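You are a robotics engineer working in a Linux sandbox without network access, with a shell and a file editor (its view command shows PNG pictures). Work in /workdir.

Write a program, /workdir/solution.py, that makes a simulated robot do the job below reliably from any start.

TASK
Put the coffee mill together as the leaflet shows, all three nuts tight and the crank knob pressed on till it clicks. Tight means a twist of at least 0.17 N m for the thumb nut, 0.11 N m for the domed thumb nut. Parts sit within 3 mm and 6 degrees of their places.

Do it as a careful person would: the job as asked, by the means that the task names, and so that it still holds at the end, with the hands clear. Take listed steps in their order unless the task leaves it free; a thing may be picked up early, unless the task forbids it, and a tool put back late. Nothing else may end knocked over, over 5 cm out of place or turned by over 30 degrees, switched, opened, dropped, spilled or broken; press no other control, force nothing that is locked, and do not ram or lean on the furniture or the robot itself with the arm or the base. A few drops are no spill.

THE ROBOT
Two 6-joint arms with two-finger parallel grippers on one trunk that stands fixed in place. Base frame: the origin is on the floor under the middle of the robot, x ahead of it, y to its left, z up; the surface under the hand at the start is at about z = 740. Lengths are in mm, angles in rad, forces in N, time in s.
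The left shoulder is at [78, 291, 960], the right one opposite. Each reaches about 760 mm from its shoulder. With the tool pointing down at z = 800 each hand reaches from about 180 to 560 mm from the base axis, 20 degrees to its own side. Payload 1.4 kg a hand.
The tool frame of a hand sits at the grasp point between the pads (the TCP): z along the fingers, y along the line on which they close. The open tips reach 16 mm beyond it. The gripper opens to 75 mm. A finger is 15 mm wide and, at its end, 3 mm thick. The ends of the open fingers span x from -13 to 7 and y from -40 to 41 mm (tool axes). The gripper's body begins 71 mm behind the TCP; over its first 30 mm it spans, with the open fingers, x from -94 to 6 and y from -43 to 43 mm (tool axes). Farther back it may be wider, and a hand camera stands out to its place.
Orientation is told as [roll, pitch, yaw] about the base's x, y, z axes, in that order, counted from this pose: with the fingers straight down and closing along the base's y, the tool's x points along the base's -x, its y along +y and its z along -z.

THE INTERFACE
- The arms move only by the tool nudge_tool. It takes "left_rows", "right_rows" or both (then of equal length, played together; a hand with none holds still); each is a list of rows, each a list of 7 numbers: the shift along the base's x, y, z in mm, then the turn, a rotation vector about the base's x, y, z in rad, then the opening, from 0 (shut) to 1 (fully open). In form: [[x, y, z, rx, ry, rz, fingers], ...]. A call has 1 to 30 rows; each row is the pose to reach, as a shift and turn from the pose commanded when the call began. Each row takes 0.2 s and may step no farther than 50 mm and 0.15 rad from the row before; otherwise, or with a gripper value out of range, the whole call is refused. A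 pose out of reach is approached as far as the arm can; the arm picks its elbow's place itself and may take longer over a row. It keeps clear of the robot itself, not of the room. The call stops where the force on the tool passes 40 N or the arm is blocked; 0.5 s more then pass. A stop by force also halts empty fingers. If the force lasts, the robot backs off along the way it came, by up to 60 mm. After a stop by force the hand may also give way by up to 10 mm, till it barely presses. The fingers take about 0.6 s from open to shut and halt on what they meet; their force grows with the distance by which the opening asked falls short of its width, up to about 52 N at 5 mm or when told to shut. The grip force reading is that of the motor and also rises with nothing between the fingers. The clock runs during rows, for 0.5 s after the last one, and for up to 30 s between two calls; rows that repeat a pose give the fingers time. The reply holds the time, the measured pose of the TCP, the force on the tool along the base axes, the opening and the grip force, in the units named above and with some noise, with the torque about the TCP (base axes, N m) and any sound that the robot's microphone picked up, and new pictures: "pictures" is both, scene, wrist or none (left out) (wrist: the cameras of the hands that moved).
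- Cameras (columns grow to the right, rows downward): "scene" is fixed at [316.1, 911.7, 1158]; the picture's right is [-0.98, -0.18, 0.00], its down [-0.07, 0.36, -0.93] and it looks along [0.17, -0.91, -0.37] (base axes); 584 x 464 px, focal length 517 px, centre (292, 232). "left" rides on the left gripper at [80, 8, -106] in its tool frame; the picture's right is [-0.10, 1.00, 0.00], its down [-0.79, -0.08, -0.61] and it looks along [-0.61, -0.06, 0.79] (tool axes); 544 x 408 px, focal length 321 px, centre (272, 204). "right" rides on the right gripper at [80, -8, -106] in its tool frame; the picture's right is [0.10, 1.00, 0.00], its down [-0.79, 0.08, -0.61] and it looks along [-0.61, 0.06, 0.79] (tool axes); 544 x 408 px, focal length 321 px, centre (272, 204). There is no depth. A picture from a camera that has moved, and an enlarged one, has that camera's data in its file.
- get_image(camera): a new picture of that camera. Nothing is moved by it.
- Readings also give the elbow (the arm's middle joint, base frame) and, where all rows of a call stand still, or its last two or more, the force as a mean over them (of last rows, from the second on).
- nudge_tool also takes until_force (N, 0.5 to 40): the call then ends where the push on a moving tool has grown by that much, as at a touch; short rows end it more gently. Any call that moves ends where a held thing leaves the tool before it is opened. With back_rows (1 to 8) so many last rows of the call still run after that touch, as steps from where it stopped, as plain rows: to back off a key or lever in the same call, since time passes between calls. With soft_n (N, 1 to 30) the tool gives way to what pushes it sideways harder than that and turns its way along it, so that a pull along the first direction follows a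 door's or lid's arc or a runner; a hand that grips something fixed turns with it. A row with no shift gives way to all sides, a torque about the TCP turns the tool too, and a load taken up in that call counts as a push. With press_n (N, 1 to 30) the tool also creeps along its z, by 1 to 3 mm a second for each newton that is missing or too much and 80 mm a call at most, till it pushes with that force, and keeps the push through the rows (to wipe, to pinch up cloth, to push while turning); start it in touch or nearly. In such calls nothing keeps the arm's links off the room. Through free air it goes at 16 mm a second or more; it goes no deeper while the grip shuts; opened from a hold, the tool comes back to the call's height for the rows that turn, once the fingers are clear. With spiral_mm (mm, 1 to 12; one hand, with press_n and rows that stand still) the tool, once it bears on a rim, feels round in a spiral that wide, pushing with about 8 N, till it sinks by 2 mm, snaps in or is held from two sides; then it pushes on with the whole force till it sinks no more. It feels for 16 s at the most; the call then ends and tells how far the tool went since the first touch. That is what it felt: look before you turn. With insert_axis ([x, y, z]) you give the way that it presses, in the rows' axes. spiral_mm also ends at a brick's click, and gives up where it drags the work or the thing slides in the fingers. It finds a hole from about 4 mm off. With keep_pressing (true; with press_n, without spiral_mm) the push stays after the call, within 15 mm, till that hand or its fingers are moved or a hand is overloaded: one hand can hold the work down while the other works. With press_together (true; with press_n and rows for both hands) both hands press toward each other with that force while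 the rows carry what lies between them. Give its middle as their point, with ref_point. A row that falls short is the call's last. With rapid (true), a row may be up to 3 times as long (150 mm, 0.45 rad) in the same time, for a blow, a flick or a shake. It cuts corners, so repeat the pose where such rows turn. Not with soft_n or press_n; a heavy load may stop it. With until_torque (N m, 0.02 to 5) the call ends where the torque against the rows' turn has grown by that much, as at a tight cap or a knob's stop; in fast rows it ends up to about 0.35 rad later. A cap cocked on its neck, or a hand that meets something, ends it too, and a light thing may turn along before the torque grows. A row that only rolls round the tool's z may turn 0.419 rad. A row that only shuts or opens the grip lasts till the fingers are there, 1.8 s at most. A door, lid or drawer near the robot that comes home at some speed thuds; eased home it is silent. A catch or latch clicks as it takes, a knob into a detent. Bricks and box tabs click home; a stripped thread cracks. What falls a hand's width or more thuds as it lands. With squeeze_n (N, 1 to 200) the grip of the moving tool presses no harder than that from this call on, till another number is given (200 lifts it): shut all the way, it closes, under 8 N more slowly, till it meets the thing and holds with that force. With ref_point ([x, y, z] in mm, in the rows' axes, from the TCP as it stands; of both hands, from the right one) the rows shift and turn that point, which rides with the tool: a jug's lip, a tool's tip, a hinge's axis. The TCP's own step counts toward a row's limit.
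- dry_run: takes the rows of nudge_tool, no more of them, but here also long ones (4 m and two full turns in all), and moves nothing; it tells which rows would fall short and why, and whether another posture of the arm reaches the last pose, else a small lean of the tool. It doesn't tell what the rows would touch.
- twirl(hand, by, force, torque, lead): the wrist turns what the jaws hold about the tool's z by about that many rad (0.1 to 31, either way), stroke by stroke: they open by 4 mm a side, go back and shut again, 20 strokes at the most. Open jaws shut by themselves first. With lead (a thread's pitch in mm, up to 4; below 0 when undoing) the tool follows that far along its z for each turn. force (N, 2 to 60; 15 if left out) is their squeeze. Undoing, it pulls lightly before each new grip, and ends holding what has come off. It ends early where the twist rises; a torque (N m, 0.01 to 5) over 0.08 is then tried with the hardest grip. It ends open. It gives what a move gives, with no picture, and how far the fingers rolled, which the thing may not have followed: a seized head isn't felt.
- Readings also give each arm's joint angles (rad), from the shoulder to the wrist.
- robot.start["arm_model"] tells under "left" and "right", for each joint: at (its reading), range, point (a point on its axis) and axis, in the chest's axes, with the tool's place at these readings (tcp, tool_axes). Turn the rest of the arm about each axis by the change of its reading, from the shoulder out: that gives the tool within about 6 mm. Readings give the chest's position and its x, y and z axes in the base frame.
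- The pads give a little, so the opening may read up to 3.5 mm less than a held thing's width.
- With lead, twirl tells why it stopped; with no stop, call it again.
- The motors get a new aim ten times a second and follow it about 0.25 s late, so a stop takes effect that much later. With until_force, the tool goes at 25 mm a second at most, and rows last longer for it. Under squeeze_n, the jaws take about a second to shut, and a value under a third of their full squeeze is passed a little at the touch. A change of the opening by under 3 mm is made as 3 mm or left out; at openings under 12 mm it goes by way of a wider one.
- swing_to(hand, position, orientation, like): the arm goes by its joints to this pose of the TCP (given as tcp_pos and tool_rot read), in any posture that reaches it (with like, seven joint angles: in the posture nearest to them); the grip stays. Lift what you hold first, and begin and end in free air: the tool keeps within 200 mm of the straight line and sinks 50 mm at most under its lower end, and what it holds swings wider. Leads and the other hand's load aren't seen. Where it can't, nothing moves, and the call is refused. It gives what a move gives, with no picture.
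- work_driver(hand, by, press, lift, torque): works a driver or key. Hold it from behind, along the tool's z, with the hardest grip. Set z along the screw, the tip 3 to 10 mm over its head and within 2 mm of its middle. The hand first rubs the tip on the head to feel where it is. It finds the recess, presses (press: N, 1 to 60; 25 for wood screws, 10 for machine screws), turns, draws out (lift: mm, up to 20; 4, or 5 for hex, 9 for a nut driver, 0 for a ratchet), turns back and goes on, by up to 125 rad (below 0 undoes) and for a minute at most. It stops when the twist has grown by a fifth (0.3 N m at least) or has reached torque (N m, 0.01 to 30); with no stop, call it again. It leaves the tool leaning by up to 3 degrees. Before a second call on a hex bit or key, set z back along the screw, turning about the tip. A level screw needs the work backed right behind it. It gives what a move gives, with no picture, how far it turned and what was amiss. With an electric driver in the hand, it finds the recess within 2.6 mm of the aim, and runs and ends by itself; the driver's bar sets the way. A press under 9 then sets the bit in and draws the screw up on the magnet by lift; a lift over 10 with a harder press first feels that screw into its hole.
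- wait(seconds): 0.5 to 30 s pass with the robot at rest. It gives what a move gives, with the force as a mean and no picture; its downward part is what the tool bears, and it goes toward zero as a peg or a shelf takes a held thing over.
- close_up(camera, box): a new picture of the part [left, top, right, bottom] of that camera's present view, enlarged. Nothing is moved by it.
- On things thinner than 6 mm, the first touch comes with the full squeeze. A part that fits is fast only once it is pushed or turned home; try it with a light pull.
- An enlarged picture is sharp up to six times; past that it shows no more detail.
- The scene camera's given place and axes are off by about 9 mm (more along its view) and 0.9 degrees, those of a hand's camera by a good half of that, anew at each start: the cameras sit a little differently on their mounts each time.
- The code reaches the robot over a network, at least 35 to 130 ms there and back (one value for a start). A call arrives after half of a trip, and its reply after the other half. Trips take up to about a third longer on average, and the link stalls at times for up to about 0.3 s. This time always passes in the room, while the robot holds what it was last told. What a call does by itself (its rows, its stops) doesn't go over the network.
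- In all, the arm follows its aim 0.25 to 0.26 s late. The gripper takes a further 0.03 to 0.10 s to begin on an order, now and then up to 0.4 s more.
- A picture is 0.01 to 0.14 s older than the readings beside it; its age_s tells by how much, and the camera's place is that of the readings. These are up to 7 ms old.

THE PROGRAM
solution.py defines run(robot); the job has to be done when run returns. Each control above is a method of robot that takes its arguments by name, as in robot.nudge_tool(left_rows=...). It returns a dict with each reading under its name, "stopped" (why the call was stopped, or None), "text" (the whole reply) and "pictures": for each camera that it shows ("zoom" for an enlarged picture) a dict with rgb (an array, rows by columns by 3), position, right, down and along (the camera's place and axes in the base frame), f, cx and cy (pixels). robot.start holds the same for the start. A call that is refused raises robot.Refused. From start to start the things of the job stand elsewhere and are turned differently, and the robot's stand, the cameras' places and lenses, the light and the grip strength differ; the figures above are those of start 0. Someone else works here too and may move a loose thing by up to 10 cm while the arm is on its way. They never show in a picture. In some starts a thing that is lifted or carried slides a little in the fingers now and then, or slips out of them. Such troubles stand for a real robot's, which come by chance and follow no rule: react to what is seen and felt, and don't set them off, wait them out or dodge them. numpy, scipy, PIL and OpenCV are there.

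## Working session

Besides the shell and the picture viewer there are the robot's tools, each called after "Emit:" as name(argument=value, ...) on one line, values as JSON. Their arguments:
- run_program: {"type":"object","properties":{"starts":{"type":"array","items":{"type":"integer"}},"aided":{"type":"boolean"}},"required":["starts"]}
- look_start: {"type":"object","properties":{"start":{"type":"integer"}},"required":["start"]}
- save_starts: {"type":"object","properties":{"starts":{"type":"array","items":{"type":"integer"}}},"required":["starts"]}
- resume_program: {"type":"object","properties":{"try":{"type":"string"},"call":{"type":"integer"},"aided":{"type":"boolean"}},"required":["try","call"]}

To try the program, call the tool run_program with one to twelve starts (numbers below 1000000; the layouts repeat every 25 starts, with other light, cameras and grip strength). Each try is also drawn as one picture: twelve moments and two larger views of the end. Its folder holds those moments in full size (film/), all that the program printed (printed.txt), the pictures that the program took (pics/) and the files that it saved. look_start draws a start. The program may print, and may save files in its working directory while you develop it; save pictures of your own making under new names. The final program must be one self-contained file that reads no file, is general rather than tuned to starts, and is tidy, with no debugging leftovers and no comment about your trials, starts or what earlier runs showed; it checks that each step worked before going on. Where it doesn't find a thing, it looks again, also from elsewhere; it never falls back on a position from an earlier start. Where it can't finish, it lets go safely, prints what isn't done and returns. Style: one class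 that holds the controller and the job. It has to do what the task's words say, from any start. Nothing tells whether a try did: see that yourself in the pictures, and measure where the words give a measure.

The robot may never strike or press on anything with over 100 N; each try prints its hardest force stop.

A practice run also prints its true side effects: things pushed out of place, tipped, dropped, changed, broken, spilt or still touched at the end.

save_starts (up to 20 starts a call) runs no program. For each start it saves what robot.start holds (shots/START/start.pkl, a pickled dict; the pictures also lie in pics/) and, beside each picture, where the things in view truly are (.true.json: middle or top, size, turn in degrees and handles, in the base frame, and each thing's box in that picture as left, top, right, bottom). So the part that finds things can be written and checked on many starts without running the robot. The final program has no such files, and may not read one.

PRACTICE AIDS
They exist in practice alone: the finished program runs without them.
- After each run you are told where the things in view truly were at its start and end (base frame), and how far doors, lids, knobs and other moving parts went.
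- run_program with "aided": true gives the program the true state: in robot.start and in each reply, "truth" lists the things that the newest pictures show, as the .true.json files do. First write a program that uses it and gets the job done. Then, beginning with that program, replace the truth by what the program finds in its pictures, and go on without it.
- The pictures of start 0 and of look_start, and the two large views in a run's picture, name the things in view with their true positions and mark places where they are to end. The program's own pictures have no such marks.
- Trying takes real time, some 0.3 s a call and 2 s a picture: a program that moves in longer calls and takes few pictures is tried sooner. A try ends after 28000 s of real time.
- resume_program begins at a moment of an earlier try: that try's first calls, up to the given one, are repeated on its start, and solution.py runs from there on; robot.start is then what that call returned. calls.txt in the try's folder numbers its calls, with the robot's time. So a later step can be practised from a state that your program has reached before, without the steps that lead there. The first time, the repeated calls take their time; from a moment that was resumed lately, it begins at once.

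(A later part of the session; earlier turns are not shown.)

```bash
cd /workdir; ls; ls runs | tail -5; ls runs/049* | head -30; wc -l src/*.py
```

```text
exp
old
pics
runs
shots
solution.py
src
start0
tools
viz
049_start134
049_start135
049_start138
049_start147
049_start148
runs/049_start125:
calls.txt
ck_0024_drawer.pkl
ck_0127_case.pkl
ck_0168_ring.pkl
ck_0199_spindle.pkl
ck_0232_hopper.pkl
ck_0275_firstnut.pkl
ck_0363_secondnut.pkl
film
film.png
log.txt
pics
printed.txt
solution.py
survey.pkl
v0028_lid.jpg
v0051_bush.jpg
v0058_bush.jpg
v0060_bush.jpg
v0066_bush.jpg
v0069_case.jpg
v0076_case.jpg
v0078_case.jpg
v0084_case.jpg
v0087_drawer.jpg
v0094_drawer.jpg
v0096_drawer.jpg
v0097_case.jpg
v0104_case.jpg
   258 src/a_geom.py
   155 src/b_arm.py
   227 src/c_vis.py
   174 src/c_wfind.py
   131 src/c_xgrip.py
   215 src/d_core.py
   133 src/dev.py
   118 src/e_plan.py
   276 src/f_find.py
   355 src/g_carry.py
   394 src/h_fit.py
    96 src/i_job.py
  2532 total
```

```bash
cd /workdir; cat src/a_geom.py src/b_arm.py src/c_xgrip.py
```

```text
"""Put the coffee mill together.

The parts are found by fitting their outlines to the hand cameras' pictures, and the same
pictures calibrate the arms.  Lengths are in mm, angles in rad, poses are 4 x 4 matrices.
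"""
import contextlib
import copy
import functools
import itertools
import math

import cv2
import numpy as np
from scipy.spatial import ConvexHull, cKDTree
from scipy.spatial.transform import Rotation

TABLE = 740.0
DEG = math.pi / 180


class Record:
    """Named values that belong together."""

    def __init__(self, **values):
        vars(self).update(values)


# ---------------------------------------------------------------- poses

def shift(x=0.0, y=0.0, z=0.0):
    pose = np.eye(4)
    pose[:3, 3] = x, y, z
    return pose


def turn(axis, angle):
    """A turn about the x, y or z axis (0, 1 or 2)."""
    i, j = (axis + 1) % 3, (axis + 2) % 3
    pose = np.eye(4)
    pose[i, i] = pose[j, j] = math.cos(angle)
    pose[j, i] = math.sin(angle)
    pose[i, j] = -pose[j, i]
    return pose


def placed(position, rotation):
    pose = shift(*position)
    pose[:3, :3] = rotation
    return pose


def standing(x, y, z, yaw=0.0):
    return shift(x, y, z) @ turn(2, yaw)


def inverse(pose):
    return placed(-pose[:3, :3].T @ pose[:3, 3], pose[:3, :3].T)


def carry(pose, points):
    return np.asarray(points, float) @ pose[:3, :3].T + pose[:3, 3]


def displaced(pose, twist):
    """The pose after a shift and a turn about its own origin, both in the outer axes."""
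    rotation = cv2.Rodrigues(np.array(twist[3:], float))[0]
    return placed(pose[:3, 3] + twist[:3], rotation @ pose[:3, :3])


def twist_between(start, end):
    rotation = Rotation.from_matrix(end[:3, :3] @ start[:3, :3].T).as_rotvec()
    return np.r_[end[:3, 3] - start[:3, 3], rotation]


def raised(pose, height):
    return shift(z=height) @ pose


def yaw_of(pose):
    return math.atan2(pose[1, 0] - pose[0, 1], pose[0, 0] + pose[1, 1])


def lean_of(pose):
    return math.acos(np.clip(pose[2, 2], -1, 1))


def upright(pose):
    return standing(*pose[:3, 3], yaw_of(pose))


def wrapped(angle, period=2 * math.pi):
    return (angle + period / 2) % period - period / 2


def length(vector):
    return float(np.linalg.norm(vector))


def both_axes(rotation):
    """Turns twists, where the rotation turns vectors."""
    return np.kron(np.eye(2), rotation)


def pointing(yaw=0.0, pitch=0.0, roll=0.0):
    """A hand's orientation: fingers down at zero, swung away from the camera by pitch."""
    return turn(2, yaw) @ turn(1, -pitch) @ turn(0, roll) @ turn(1, math.pi)


def tool_pose(reply, side):
    rotation = Rotation.from_euler('xyz', reply[f'{side}_tool_rot']).as_matrix()
    return placed(reply[f'{side}_tcp_pos'], rotation) @ pointing()


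def camera_pose(picture):
    axes = np.array([picture[name] for name in ('right', 'down', 'along')]).T
    return placed(picture['position'], Rotation.from_matrix(axes).as_matrix())


# ---------------------------------------------------------------- solids

def box(x0, x1, y0, y1, z0, z1):
    return Record(round=False, low=np.array([x0, y0, z0], float), high=np.array([x1, y1, z1], float))


def lathe(profile, frame=np.eye(4), rims=None):
    """A solid of revolution from (radius, z) pairs; rims names those that are sharp edges."""
    r, z = np.array(profile, float).T
    return Record(round=True, r=r, z=z, frame=frame, rims=range(len(r)) if rims is None else rims)


def disc(radius, z0, z1, x=0.0, y=0.0):
    return lathe([(radius, z0), (radius, z1)], shift(x, y))


def inside(solid, points, margin):
    if not solid.round:
        return ((points > solid.low - margin) & (points < solid.high + margin)).all(-1)
    local = carry(inverse(solid.frame), points)
    z = local[..., 2]
    near = np.hypot(local[..., 0], local[..., 1]) < np.interp(z, solid.z, solid.r) + margin
    return near & (z > solid.z[0] - margin) & (z < solid.z[-1] + margin)


def filled(shape, points, margin=-0.15):
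    result = np.zeros(points.shape[:-1], bool)
    for solid in shape.solids:
        result |= inside(solid, points, margin)
    for hole in shape.holes:
        result &= ~inside(hole, points, -margin)
    return result


def segment(a, b, step):
    """Points along a straight edge, and its direction at each."""
    size = length(b - a)
    count = round(size / step)
    share = (np.arange(count) + 0.5) / max(count, 1)
    return a + (b - a) * share[:, None], np.tile((b - a) / max(size, 1e-9), (count, 1))


def circle(radius, z, step):
    angle = np.linspace(0, 2 * math.pi, max(12, int(2 * math.pi * radius / step)), endpoint=False)
    cos, sin = np.cos(angle), np.sin(angle)
    return np.c_[radius * cos, radius * sin, np.full(len(angle), z)], np.c_[-sin, cos, 0 * cos]


def solid_edges(solid, eye, step):
    """The sharp edges of a solid and, if an eye is given, its contours as seen from there."""
    if not solid.round:
        corners = [np.array(c) for c in itertools.product(*zip(solid.low, solid.high))]
        return [segment(a, b, step) for a, b in itertools.combinations(corners, 2) if (a != b).sum() == 1]
    r, z = solid.r, solid.z
    found = [circle(r[i], z[i], step) for i in solid.rims]
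    if eye is not None:
        eye = carry(inverse(solid.frame), eye)
        for i in np.flatnonzero(np.diff(z) > 0.5):
            cos = (r[i] + (r[i + 1] - r[i]) / (z[i + 1] - z[i]) * (eye[2] - z[i])) / (length(eye[:2]) + 1e-6)
            for side in (-1, 1) if abs(cos) < 1 else ():
                angle = math.atan2(eye[1], eye[0]) + side * math.acos(cos)
                out = np.array([math.cos(angle), math.sin(angle)])
                found.append(segment(np.r_[out * r[i], z[i]], np.r_[out * r[i + 1], z[i + 1]], step))
    return [(carry(solid.frame, p), d @ solid.frame[:3, :3].T) for p, d in found]


def shape_edges(shape, eye, step):
    found = [e for s in shape.solids for e in solid_edges(s, eye, step)]
    found += [e for s in shape.holes for e in solid_edges(s, None, step)]
    return np.concatenate([e[0] for e in found]), np.concatenate([e[1] for e in found])


def solid_skin(solid, step):
    """Points all over the surface of a solid."""
    def spread(a, b):
        return np.linspace(a, b, 2 + int(np.linalg.norm(np.subtract(b, a)) / step))
    if not solid.round:
        grid = np.stack(np.meshgrid(*map(spread, solid.low, solid.high)), -1).reshape(-1, 3)
        return grid[~inside(solid, grid, -0.01)]
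    profile = np.c_[np.r_[0, solid.r, 0], np.r_[solid.z[0], solid.z, solid.z[-1]]]
    rings = [circle(r, z, step)[0] for a, b in zip(profile, profile[1:]) for r, z in spread(a, b)[1:]]
    return carry(solid.frame, np.concatenate(rings))


def make_shape(solids, holes=(), step=4.0):
    shape = Record(solids=list(solids), holes=list(holes))
    skin = np.concatenate([solid_skin(s, step) for s in shape.solids + shape.holes])
    shape.skin = skin[filled(shape, skin, 0.05)]
    shape.pieces = [points[ConvexHull(points).vertices] for points in (solid_skin(s, 6) for s in shape.solids)]
    shape.low, shape.high = shape.skin.min(0), shape.skin.max(0)
    shape.middle = (shape.low + shape.high) / 2
    shape.reach = np.linalg.norm(shape.skin - shape.middle, axis=1).max() + 1
    corners = shape.skin[ConvexHull(shape.skin[:, :2]).vertices]
    shape.outline = np.concatenate([np.linspace(a, b, 1 + int(length(b - a) / 12), endpoint=False)
                                    for a, b in zip(corners, np.roll(corners, 1, 0))])
    return shape


# ---------------------------------------------------------------- the mill's parts

STUDS = [(52.5, 52.5), (-52.5, -52.5)]
FRONTWARD = shift(z=23) @ turn(0, math.pi / 2)
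CRANK_ARM = 84.5
SHAPES = {
    'case': make_shape(
        [box(-73, 73, -73, 73, 0.2, 8.8), box(-65, 65, -65, 65, 8.8, 89), box(-25.5, 25.5, -65.3, -65, 58, 76)]
        + [disc(2.9, 89, 107.5, *stud) for stud in STUDS],
        [box(-30.4, 30.4, -65, 32, 8.8, 51), disc(22.5, 77, 89), disc(5.7, 58, 77)], step=5),
    'drawer': make_shape(
        [box(-29, 29, -33, 62, 0.3, 39.5), box(-35, 35, -40, -33, 0.3, 46.3),
         lathe([(3.7, 40), (3.7, 53.5)], FRONTWARD), lathe([(8.5, 53.5), (8.5, 61.7)], FRONTWARD)],
        [box(-25, 25, -33, 58.5, 4, 39.5)]),
    'ring': make_shape([disc(21.9, 0.3, 23.7)], [lathe([(14.4, 0.3), (14.4, 20.8), (17.5, 23.7)])]),
    'spindle': make_shape(
        [disc(4.9, 0.3, 17), lathe([(13.7, 17), (7.5, 37.3)]), disc(4.9, 37.3, 102.5),
         box(-3.4, 3.4, -3.4, 3.4, 102.5, 113.2), disc(3, 113.2, 129.6)], step=3),
    'hopper': make_shape(
        [box(-63, 63, -63, 63, 0.2, 3.5), lathe([(26, 3.5), (38.3, 31), (38.4, 40.2)], rims=[0, 2])],
        [lathe([(21.7, 0.2), (35.2, 31), (35.3, 40.2)], rims=[0, 2])]
        + [disc(3.6, 0.2, 3.5, *stud) for stud in STUDS]),
    'nut': make_shape([disc(7.9, 0.3, 12.4), disc(11, 12.4, 23.7)], [disc(3.2, 0.3, 23.7)], step=3),
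    'lid': make_shape([disc(30, 0.3, 5.6), disc(39.5, 5.6, 9.2), disc(10.9, 9.2, 22)], [disc(5.5, 0.3, 22)]),
    'bush': make_shape([disc(9, 0.5, 9.5)], [disc(5.55, 0.5, 9.5)], step=3),
    'wheel': make_shape([disc(18, 0.5, 7.5)], [disc(5.55, 0.5, 7.5)]),
    'crank': make_shape(
        [disc(10.8, 0.3, 10), box(8, 79, -5.5, 5.5, 0.3, 6), disc(8.9, 0.3, 6.3, CRANK_ARM),
         disc(3.9, 6.3, 20.8, CRANK_ARM)], [box(-3.8, 3.8, -3.8, 3.8, 0.3, 10)], step=3),
    'washer': make_shape([disc(10, 0.5, 2.5)], [disc(3.55, 0.5, 2.5)], step=3),
    'dome': make_shape(
        [disc(12, 0.3, 14.4), lathe([(9.4, 14.4), (8.2, 18.5), (5, 22), (0.1, 23)], rims=[0])], step=3),
    'knob': make_shape(
        [lathe([(9.1, 0.3), (8.5, 7), (13.7, 14), (15.3, 20), (14.6, 26), (10.9, 31), (7.6, 33.2)],
               rims=[0, 6])], step=3),
    'block': make_shape([box(-25, 25, -76, 24, 0.3, 25), box(-3.5, 3.5, -67, -37, 25, 33)]),
    'rack': make_shape(
        [box(-127, 127, -44, 44, 0.3, 20)] + [disc(6, 20, 125 if x > 100 else 98, x, y)
                                              for x in range(-105, 106, 42) for y in (-22, 22)], step=7),
}


# ---------------------------------------------------------------- the arms

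AXES = [2, 1, 1, 1, 0, 2]
SHOULDER = np.eye(6)[1]
LINKS = [shift(20, 0, 0), shift(0, 0, 264), shift(245, 0, 60), shift(0, 0, -74), np.eye(4),
         shift(-44, 0, -166.3) @ turn(1, math.pi)]
LOWEST = np.array([-2.5, -1.536, -1.536, -3.107, -1.536, -2.06])
HIGHEST = np.array([2.5, 2.059, 1.483, -0.035, 1.536, 2.06])
# How far a joint's aim must lead it, forward and backward, before friction lets it follow.
LEAD_UP = np.array([6, 13, 12.5, 9, 9.3, 6.6]) * 1e-3
LEAD_DOWN = np.array([6.3, 21, 14, 10, 6.6, 6]) * 1e-3
# The joints' stiffness, in N mm per rad.
STIFFNESS = np.array([80, 80, 80, 40, 10, 5]) * 1e3
# Backlash between a joint's reading and its link; gravity takes up most of it in the middle joints.
PLAY = np.array([4, 0, 1, 1, 3, 2]) * 1e-3
# An arm's calibration: shift and tilt of its foot, zero of each joint, place of the camera.
CALIBRATION_MEAN = np.r_[0, 0, 0, 0, -0.015, np.zeros(12)]
CALIBRATION_SPREAD = np.r_[[6] * 3, [0.012] * 2, [0.03] * 6, [4.5] * 3, [0.005] * 3]
# A clearance beyond which more is of no use.
AMPLE = 24.0


def joint_frames(foot, angles):
    """The frame of each joint, and last that of the tool."""
    frames = [foot]
    for axis, angle, link in zip(AXES, angles, LINKS):
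        frames.append(frames[-1] @ turn(axis, angle) @ link)
    return frames


def joint_angles(foot, tool, zeros=0.0):
    """The angles that put the tool at this pose, and how far their readings stay inside the range."""
    wrist = inverse(foot) @ tool @ inverse(LINKS[5])
    x, y, z = wrist[:3, 3]
    swing = math.atan2(y, x)
    r = turn(2, -swing) @ wrist
    pitch = math.atan2(r[0, 2], r[2, 2])
    out, up = math.hypot(x, y) - 20 + 74 * math.sin(pitch), z + 74 * math.cos(pitch)
    upper, fore, span = 264, math.hypot(245, 60), math.hypot(out, up)
    cos = (span ** 2 - upper ** 2 - fore ** 2) / (2 * upper * fore)
    bend = math.acos(max(-1, min(0.998, cos)))
    shoulder = math.atan2(out, up) - math.atan2(fore * math.sin(bend), upper + fore * math.cos(bend))
    elbow = bend - math.atan2(245, 60)
    angles = np.array([swing, shoulder, elbow, pitch - shoulder - elbow,
                       -math.asin(max(-1, min(1, r[1, 2]))), math.atan2(r[1, 0], r[1, 1])])
    room = min((angles - zeros - LOWEST).min(), (HIGHEST + zeros - angles).min(), (upper + fore + 3 - span) / 100)
    return angles, room


def joint_effects(frames, point):
    """The twist of a point on the hand for a turn of each joint, as columns."""
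    axes = np.array([f[:3, axis] for f, axis in zip(frames, AXES)])
    pivots = np.array([f[:3, 3] for f in frames[:6]])
    return np.r_[np.cross(axes, point - pivots).T, axes.T]


def rigid_effects(pivot, axes, point):
    """The twist of a point for shifts along, and turns about, axes through a pivot, as columns."""
    return np.block([[axes, np.cross(axes.T, point - pivot).T], [np.zeros((3, 3)), axes]])


def joint_leads(angles, way):
    """How far each aim must lead its joint; the shoulder's friction grows with the arm's reach."""
    reach = joint_frames(np.eye(4), angles)[4][:2, 3]
    return np.where(way > 0, LEAD_UP, -LEAD_DOWN) * np.r_[1, np.clip(length(reach) / 325, 0.75, 1.5), np.ones(4)]


def true_foot(arm):
    return displaced(arm.foot, np.r_[arm.calibration[:5], 0])


def camera_mount(arm):
    return displaced(arm.mount, arm.calibration[11:])


def link_angles(arm, readings, push):
    return readings + arm.calibration[5:11] - PLAY * push


def body_distance(points):
    """The least distance from the points to what the robot keeps free round its platform and its arms' feet."""
    x, y, z = points[:, 0], np.abs(points[:, 1]), points[:, 2]
    platform = np.linalg.norm(np.maximum([x - 161, y - 430, z - 856], 0), axis=0)
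    foot = np.linalg.norm(np.maximum([np.hypot(x - 60, y - 300) - 58, z - 973], 0), axis=0)
    return min(platform.min(), foot.min())


def behind_platform(points, eye):
    """Which of the points the edge of the robot's platform hides from the eye."""
    share = (838 - eye[2]) / np.minimum(points[..., 2] - eye[2], -1e-3)
    return (share > 0) & (share < 1) & (eye[0] + share * (points[..., 0] - eye[0]) < 172)


@functools.lru_cache(maxsize=None)
def hand_hulls(opening):
    """The hand as convex pieces in the tool frame: corner points and face planes of each."""
    def slab(x0, x1, y0, y1, z0, z1):
        return list(itertools.product((x0, x1), (y0, y1), (z0, z1)))
    # Sections of a finger: z, far edge, and thickness at the near and at the far edge.
    sections = [(15.5, -4.5, 2.3, 2.3), (-12.7, -28, 7.5, 5), (-36, -50, 17, 8), (-49, -94, 23, 12),
                (-57, -94, 23, 23)]
    pieces = []
    for side in (-1, 1):
        for pair in zip(sections, sections[1:]):
            pieces.append([(x, side * (opening / 2 + w), z) for z, far, near_w, far_w in pair
                           for x, w in ((8, 0), (8, near_w), (far, 0), (far, far_w))])
    pieces += [slab(-96, 8, -44, 44, -90, -57), slab(-94, -10, -35, 35, -200, -90),
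               slab(-10, 99, -24, 24, -126, -88)]
    return [Record(corners=np.array(p, float), planes=np.unique(ConvexHull(p).equations.round(5), axis=0))
            for p in pieces]


@functools.lru_cache(maxsize=None)
def hand_wires(opening, with_camera):
    """Points all over the hand."""
    return np.unique(np.concatenate([np.linspace(a, b, 5) for hull in hand_hulls(opening)[:None if with_camera else -1]
                                     for a, b in itertools.combinations(hull.corners, 2)]).round(), axis=0)


def within(points, corners, margin):
    """The points that lie in the box round the corners, widened by a margin."""
    for axis, low, high in zip((2, 1, 0), corners.min(0)[::-1] - margin, corners.max(0)[::-1] + margin):
        points = points.compress((points[:, axis] > low) & (points[:, axis] < high), axis=0)
    return points


def crosses(start, end, cloud):
    """Whether the straight line between two points passes through the cloud."""
    near = within(cloud, np.array([start, end]), 4) - start
    return bool((np.linalg.norm(np.cross(near, end - start), axis=1) < 4 * length(end - start)).any())


def hull_distance(hulls, points):
    """The least distance, or a little less, from the pieces to any of the points; AMPLE at the most."""
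    least = AMPLE
    for hull in hulls:
        near = within(points, hull.corners, least + 1)
        if len(near):
            least = min(least, max(0.0, (hull.planes[:, :3] @ near.T + hull.planes[:, 3:]).max(0).min()))
    return least


def behind_hulls(hulls, points, eye, margin):
    """Which of the points one of the pieces hides from the eye."""
    hidden = np.zeros(len(points), bool)
    for hull in hulls:
        at_point = points @ hull.planes[:, :3].T + hull.planes[:, 3] - margin
        rate = hull.planes[:, :3] @ eye + hull.planes[:, 3] - margin - at_point
        crossing = -at_point / np.where(np.abs(rate) < 1e-9, 1e-9, rate)
        enter = np.where(rate < 0, crossing, 0).max(1)
        leave = np.where(rate >= 0, crossing, 1).min(1)
        hidden |= np.maximum(enter, 0) < np.minimum(leave, 1)
    return hidden




# ---------------------------------------------------------------- holding and fitting

def pinch(offset, tip, yaw=0.0, pitch=0.0):
    """The hand's pose, in a thing's frame, with its fingertips on both sides of the point (0, offset, tip)."""
    back = np.interp(pitch / DEG, [-30, -20, 10, 30, 38, 53], [4, 7, 7, 2.5, 1, -2])
    rise = max(0.0, -12.5 * math.sin(pitch))
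    return standing(0, offset, tip + rise, yaw) @ shift(-back) @ pointing(0, pitch) @ shift(-8, 0, -15.5)


PITCH_HANDICAPS = {-30: 12, -20: 9, 0: 1.5, 13: 0, 25: 3, 35: 7, 41: 9, 47: 11, 53: 13}


def grip_rule(width, tip, offset=0.0, bearings=range(0, 180, 15), spares=(), slack=16, flips=(0, math.pi)):
    """How a thing is held: its width between the pads, the height of their tips, and the grasps that may be used.

    The spares are further places to take it by; only the steep grasps at the others are good for fitting it.
    """
    places = ([(width, tip, offset, bearing, flip, 0) for bearing in bearings for flip in flips]
              + [(*spare, flip, 6) for spare in spares for flip in (0, math.pi)])
    grasps = [Record(pose=turn(2, bearing * DEG) @ pinch(offset, tip, flip, pitch * DEG), width=width,
                     opening=width + slack, handicap=handicap + extra)
              for pitch, handicap in PITCH_HANDICAPS.items() for width, tip, offset, bearing, flip, extra in places]
    return Record(width=width, tip=tip, grasps=grasps, good=np.array([grasp.handicap < 5 for grasp in grasps]))


GRIPS = {'case': grip_rule(43, 81, 43.5, range(0, 360, 90)),
         'drawer': grip_rule(7, 33, -36.5, [0], [(4, 29, 27, 90), (4, 29, 27, -90), (4, 29, 60.2, 0)]),
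         'ring': grip_rule(44, 14), 'spindle': grip_rule(10, 64), 'hopper': grip_rule(5, 31, 36.6, range(0, 360, 15), slack=9),
         'nut': grip_rule(22, 13), 'lid': grip_rule(22, 11.5), 'bush': grip_rule(18, 2.5), 'wheel': grip_rule(36, 2),
         'crank': grip_rule(22, 2.5, 0, [0], [(22, 2.5, 0, 0), (8, 9, CRANK_ARM, -90)], flips=[0]),
         'washer': grip_rule(20, -4, 0, range(60, 121, 15)), 'dome': grip_rule(24, 3), 'knob': grip_rule(31, 14)}


def fitting(host, seat, mouth, turns=24, tilt=0, rest=None, over=None, torque=None):
    """Where a part belongs on the case, and the heights at which it meets its host, is let go and is carried in.

    It fits in so many turns about its axis; one with little play is set on at a tilt (degrees),
    with the leading edge up if it goes over a peg, and down if it goes into a hole.
    """
    return Record(host=host, seat=shift(*seat), mouth=mouth - seat[2], rest=(rest or seat[2]) - seat[2],
                  over=(over or mouth) - seat[2], turns=np.linspace(0, 2 * math.pi, turns, endpoint=False),
                  tilt=tilt * DEG, torque=torque)


# In the leaflet's order.  The torques are as the wrist reads them, its own friction included.
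FITTINGS = {
    'case': fitting(None, (0, 0, 0), 0),
    'drawer': fitting('case', (0, -32, 9), 9, turns=1),
    'ring': fitting('case', (0, 0, 78), 90, tilt=-7),
    'spindle': fitting('case', (0, 0, 60), 102, turns=4, over=112),
    'hopper': fitting('case', (0, 0, 90), 108, turns=2, tilt=8, over=185),
    'first nut': fitting('case', (*STUDS[0], 94), 108, tilt=10, rest=100, torque=0.32),
    'second nut': fitting('case', (*STUDS[1], 94), 108, tilt=10, rest=100, torque=0.32),
    'lid': fitting('spindle', (0, 0, 124), 190),
    'bush': fitting('spindle', (0, 0, 146), 190),
    'wheel': fitting('spindle', (0, 0, 156), 190),
    'crank': fitting('spindle', (0, 0, 164), 190, turns=1, tilt=10),
    'washer': fitting('spindle', (0, 0, 174), 190, tilt=10, rest=178.5),
    'dome': fitting('spindle', (0, 0, 177.5), 190, tilt=10, rest=184, torque=0.28),
    'knob': fitting('crank', (CRANK_ARM, 0, 170), 185, tilt=10, rest=171),
}
WEIGHTS = {'case': 7.0, 'drawer': 0.9, 'ring': 1.4, 'spindle': 1.1, 'hopper': 2.6, 'nut': 0.5, 'lid': 2.0,
           'crank': 0.8, 'dome': 0.6}
HOVER = 22
THREAD_TURNS = 6.2
# The drawer's way in: it starts this far out, and the fingers that hold it can follow it this far.
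DRAWER_START, DRAWER_END = shift(y=-109), shift(y=-28)
# The widest gap at which it counts as shut.
DRAWER_SHUT = 2.5
# Poses of the shut fingers on the drawer's knob, leaning away from the case.
DRAWER_KNOB = 0, -64, 21
DRAWER_PUSHES = [turn(0, lean * DEG) @ pinch(0, 0, flip, pitch * DEG)
                 for lean in (20, 35) for pitch in (0, 15, 30) for flip in (0, math.pi)]
# Poses of a level hand at the crank's end: with a finger on each side, and with one above and one below.
CRANK_CAGES = [standing(0, 0, 6, math.pi + side * DEG) @ pointing(0, pitch * DEG) @ shift(-1, 0, -3)
               for pitch in (84, 76, 68) for side in (0, -15, 15, -30, 30)]
KNOB_PINCHES = [standing(1, 0, 20, math.pi + side * DEG) @ pointing(0, 84 * DEG) @ turn(2, roll) @ shift(-1, 0, -12)
                for side in (0, -15, 15, -30, 30, -45, 45, -60, 60) for roll in (-math.pi / 2, math.pi / 2)]
# Poses, in their frames, from which a hand looks over the case, at a fitted part and along the crank.
PART_VIEWS = [standing(0, 0, height, yaw * DEG) @ shift(-25) @ pointing(0, 13 * DEG)
              for height in (85, 130, 170) for yaw in range(0, 360, 40)]
CASE_VIEWS = [standing(0, 0, 215, yaw * DEG) @ shift(-35) @ pointing() for yaw in (90, 110, 70)]
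DRAWER_VIEWS = [standing(0, 0, height, yaw * DEG) @ shift(-85) @ pointing()
                for height in (140, 190) for yaw in (90, 60, 120, 30, 150)]
CRANK_VIEWS = [shift(25, 0, 85) @ pointing(yaw * DEG, pitch * DEG)
               for yaw in (0, 20, 40, 60, 80, 100) for pitch in (10, 25)]
# What has to be free round the case while the drawer goes in, and while the mill is built.
DOCK_ZONE = [box(-91, 91, -91, 91, -1e3, 1e3), box(-48, 48, -215, 0, -1e3, 1e3)]
SITE_ZONE = [box(-103, 103, -103, 103, -1e3, 1e3), box(-40, 40, -130, 0, -1e3, 1e3)]


def in_zone(zone, pose, points, margin=0.0):
    local = carry(inverse(pose), points)
    return np.any([inside(solid, local, margin) for solid in zone], axis=0)


def drawer_at(depth, aside=0.0, yaw=0.0, height=0.0):
    """The drawer's pose, against its seat, on its way in; the yaw (degrees) is about its far end."""
    return DRAWER_START @ standing(aside, 62 + depth, height, yaw * DEG) @ shift(y=-62)


def drawn_out(gap):
    """The drawer's pose, against its seat, when it stands so far out; from half way on it droops over the sill."""
    droop = min(2.7 / max(95 - gap, 1), 0.12) * np.clip((gap - 35) / 10, 0, 1)
    return shift(y=-33) @ turn(0, droop) @ shift(y=33 - gap)


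def lift_from(pose):
    """The poses that a thing passes when it is taken from here or set down here."""
    return [raised(pose, 50), raised(pose, 5)]


def ways_in(name, site):
    """For each turn in which a part fits, the poses that it passes on its way on to a case at the site."""
    rule = FITTINGS[name]
    passed = ([drawer_at(0, height=45), drawer_at(8, -3, 7), drawer_at(8, 3, -7), DRAWER_END] if name == 'drawer'
              else [shift(z=rule.over + HOVER + 5), shift(z=rule.rest + 5)])
    return [[site @ rule.seat @ turn(2, spin) @ pose for pose in passed] for spin in rule.turns]


def awkwardness(name):
    """A handicap for each turn and grasp: the knob goes on best where the camera sees the crank from the side."""
    rule, grasps = FITTINGS[name], GRIPS[name.split()[-1]].grasps
    return 16 * (name == 'knob') * np.abs([[[(turn(2, spin) @ grasp.pose)[1, 1] for grasp in grasps]]
                                           for spin in rule.turns])


def crank_end(pose):
    return standing(*carry(pose, (CRANK_ARM, 0, 0)), yaw_of(pose))
```

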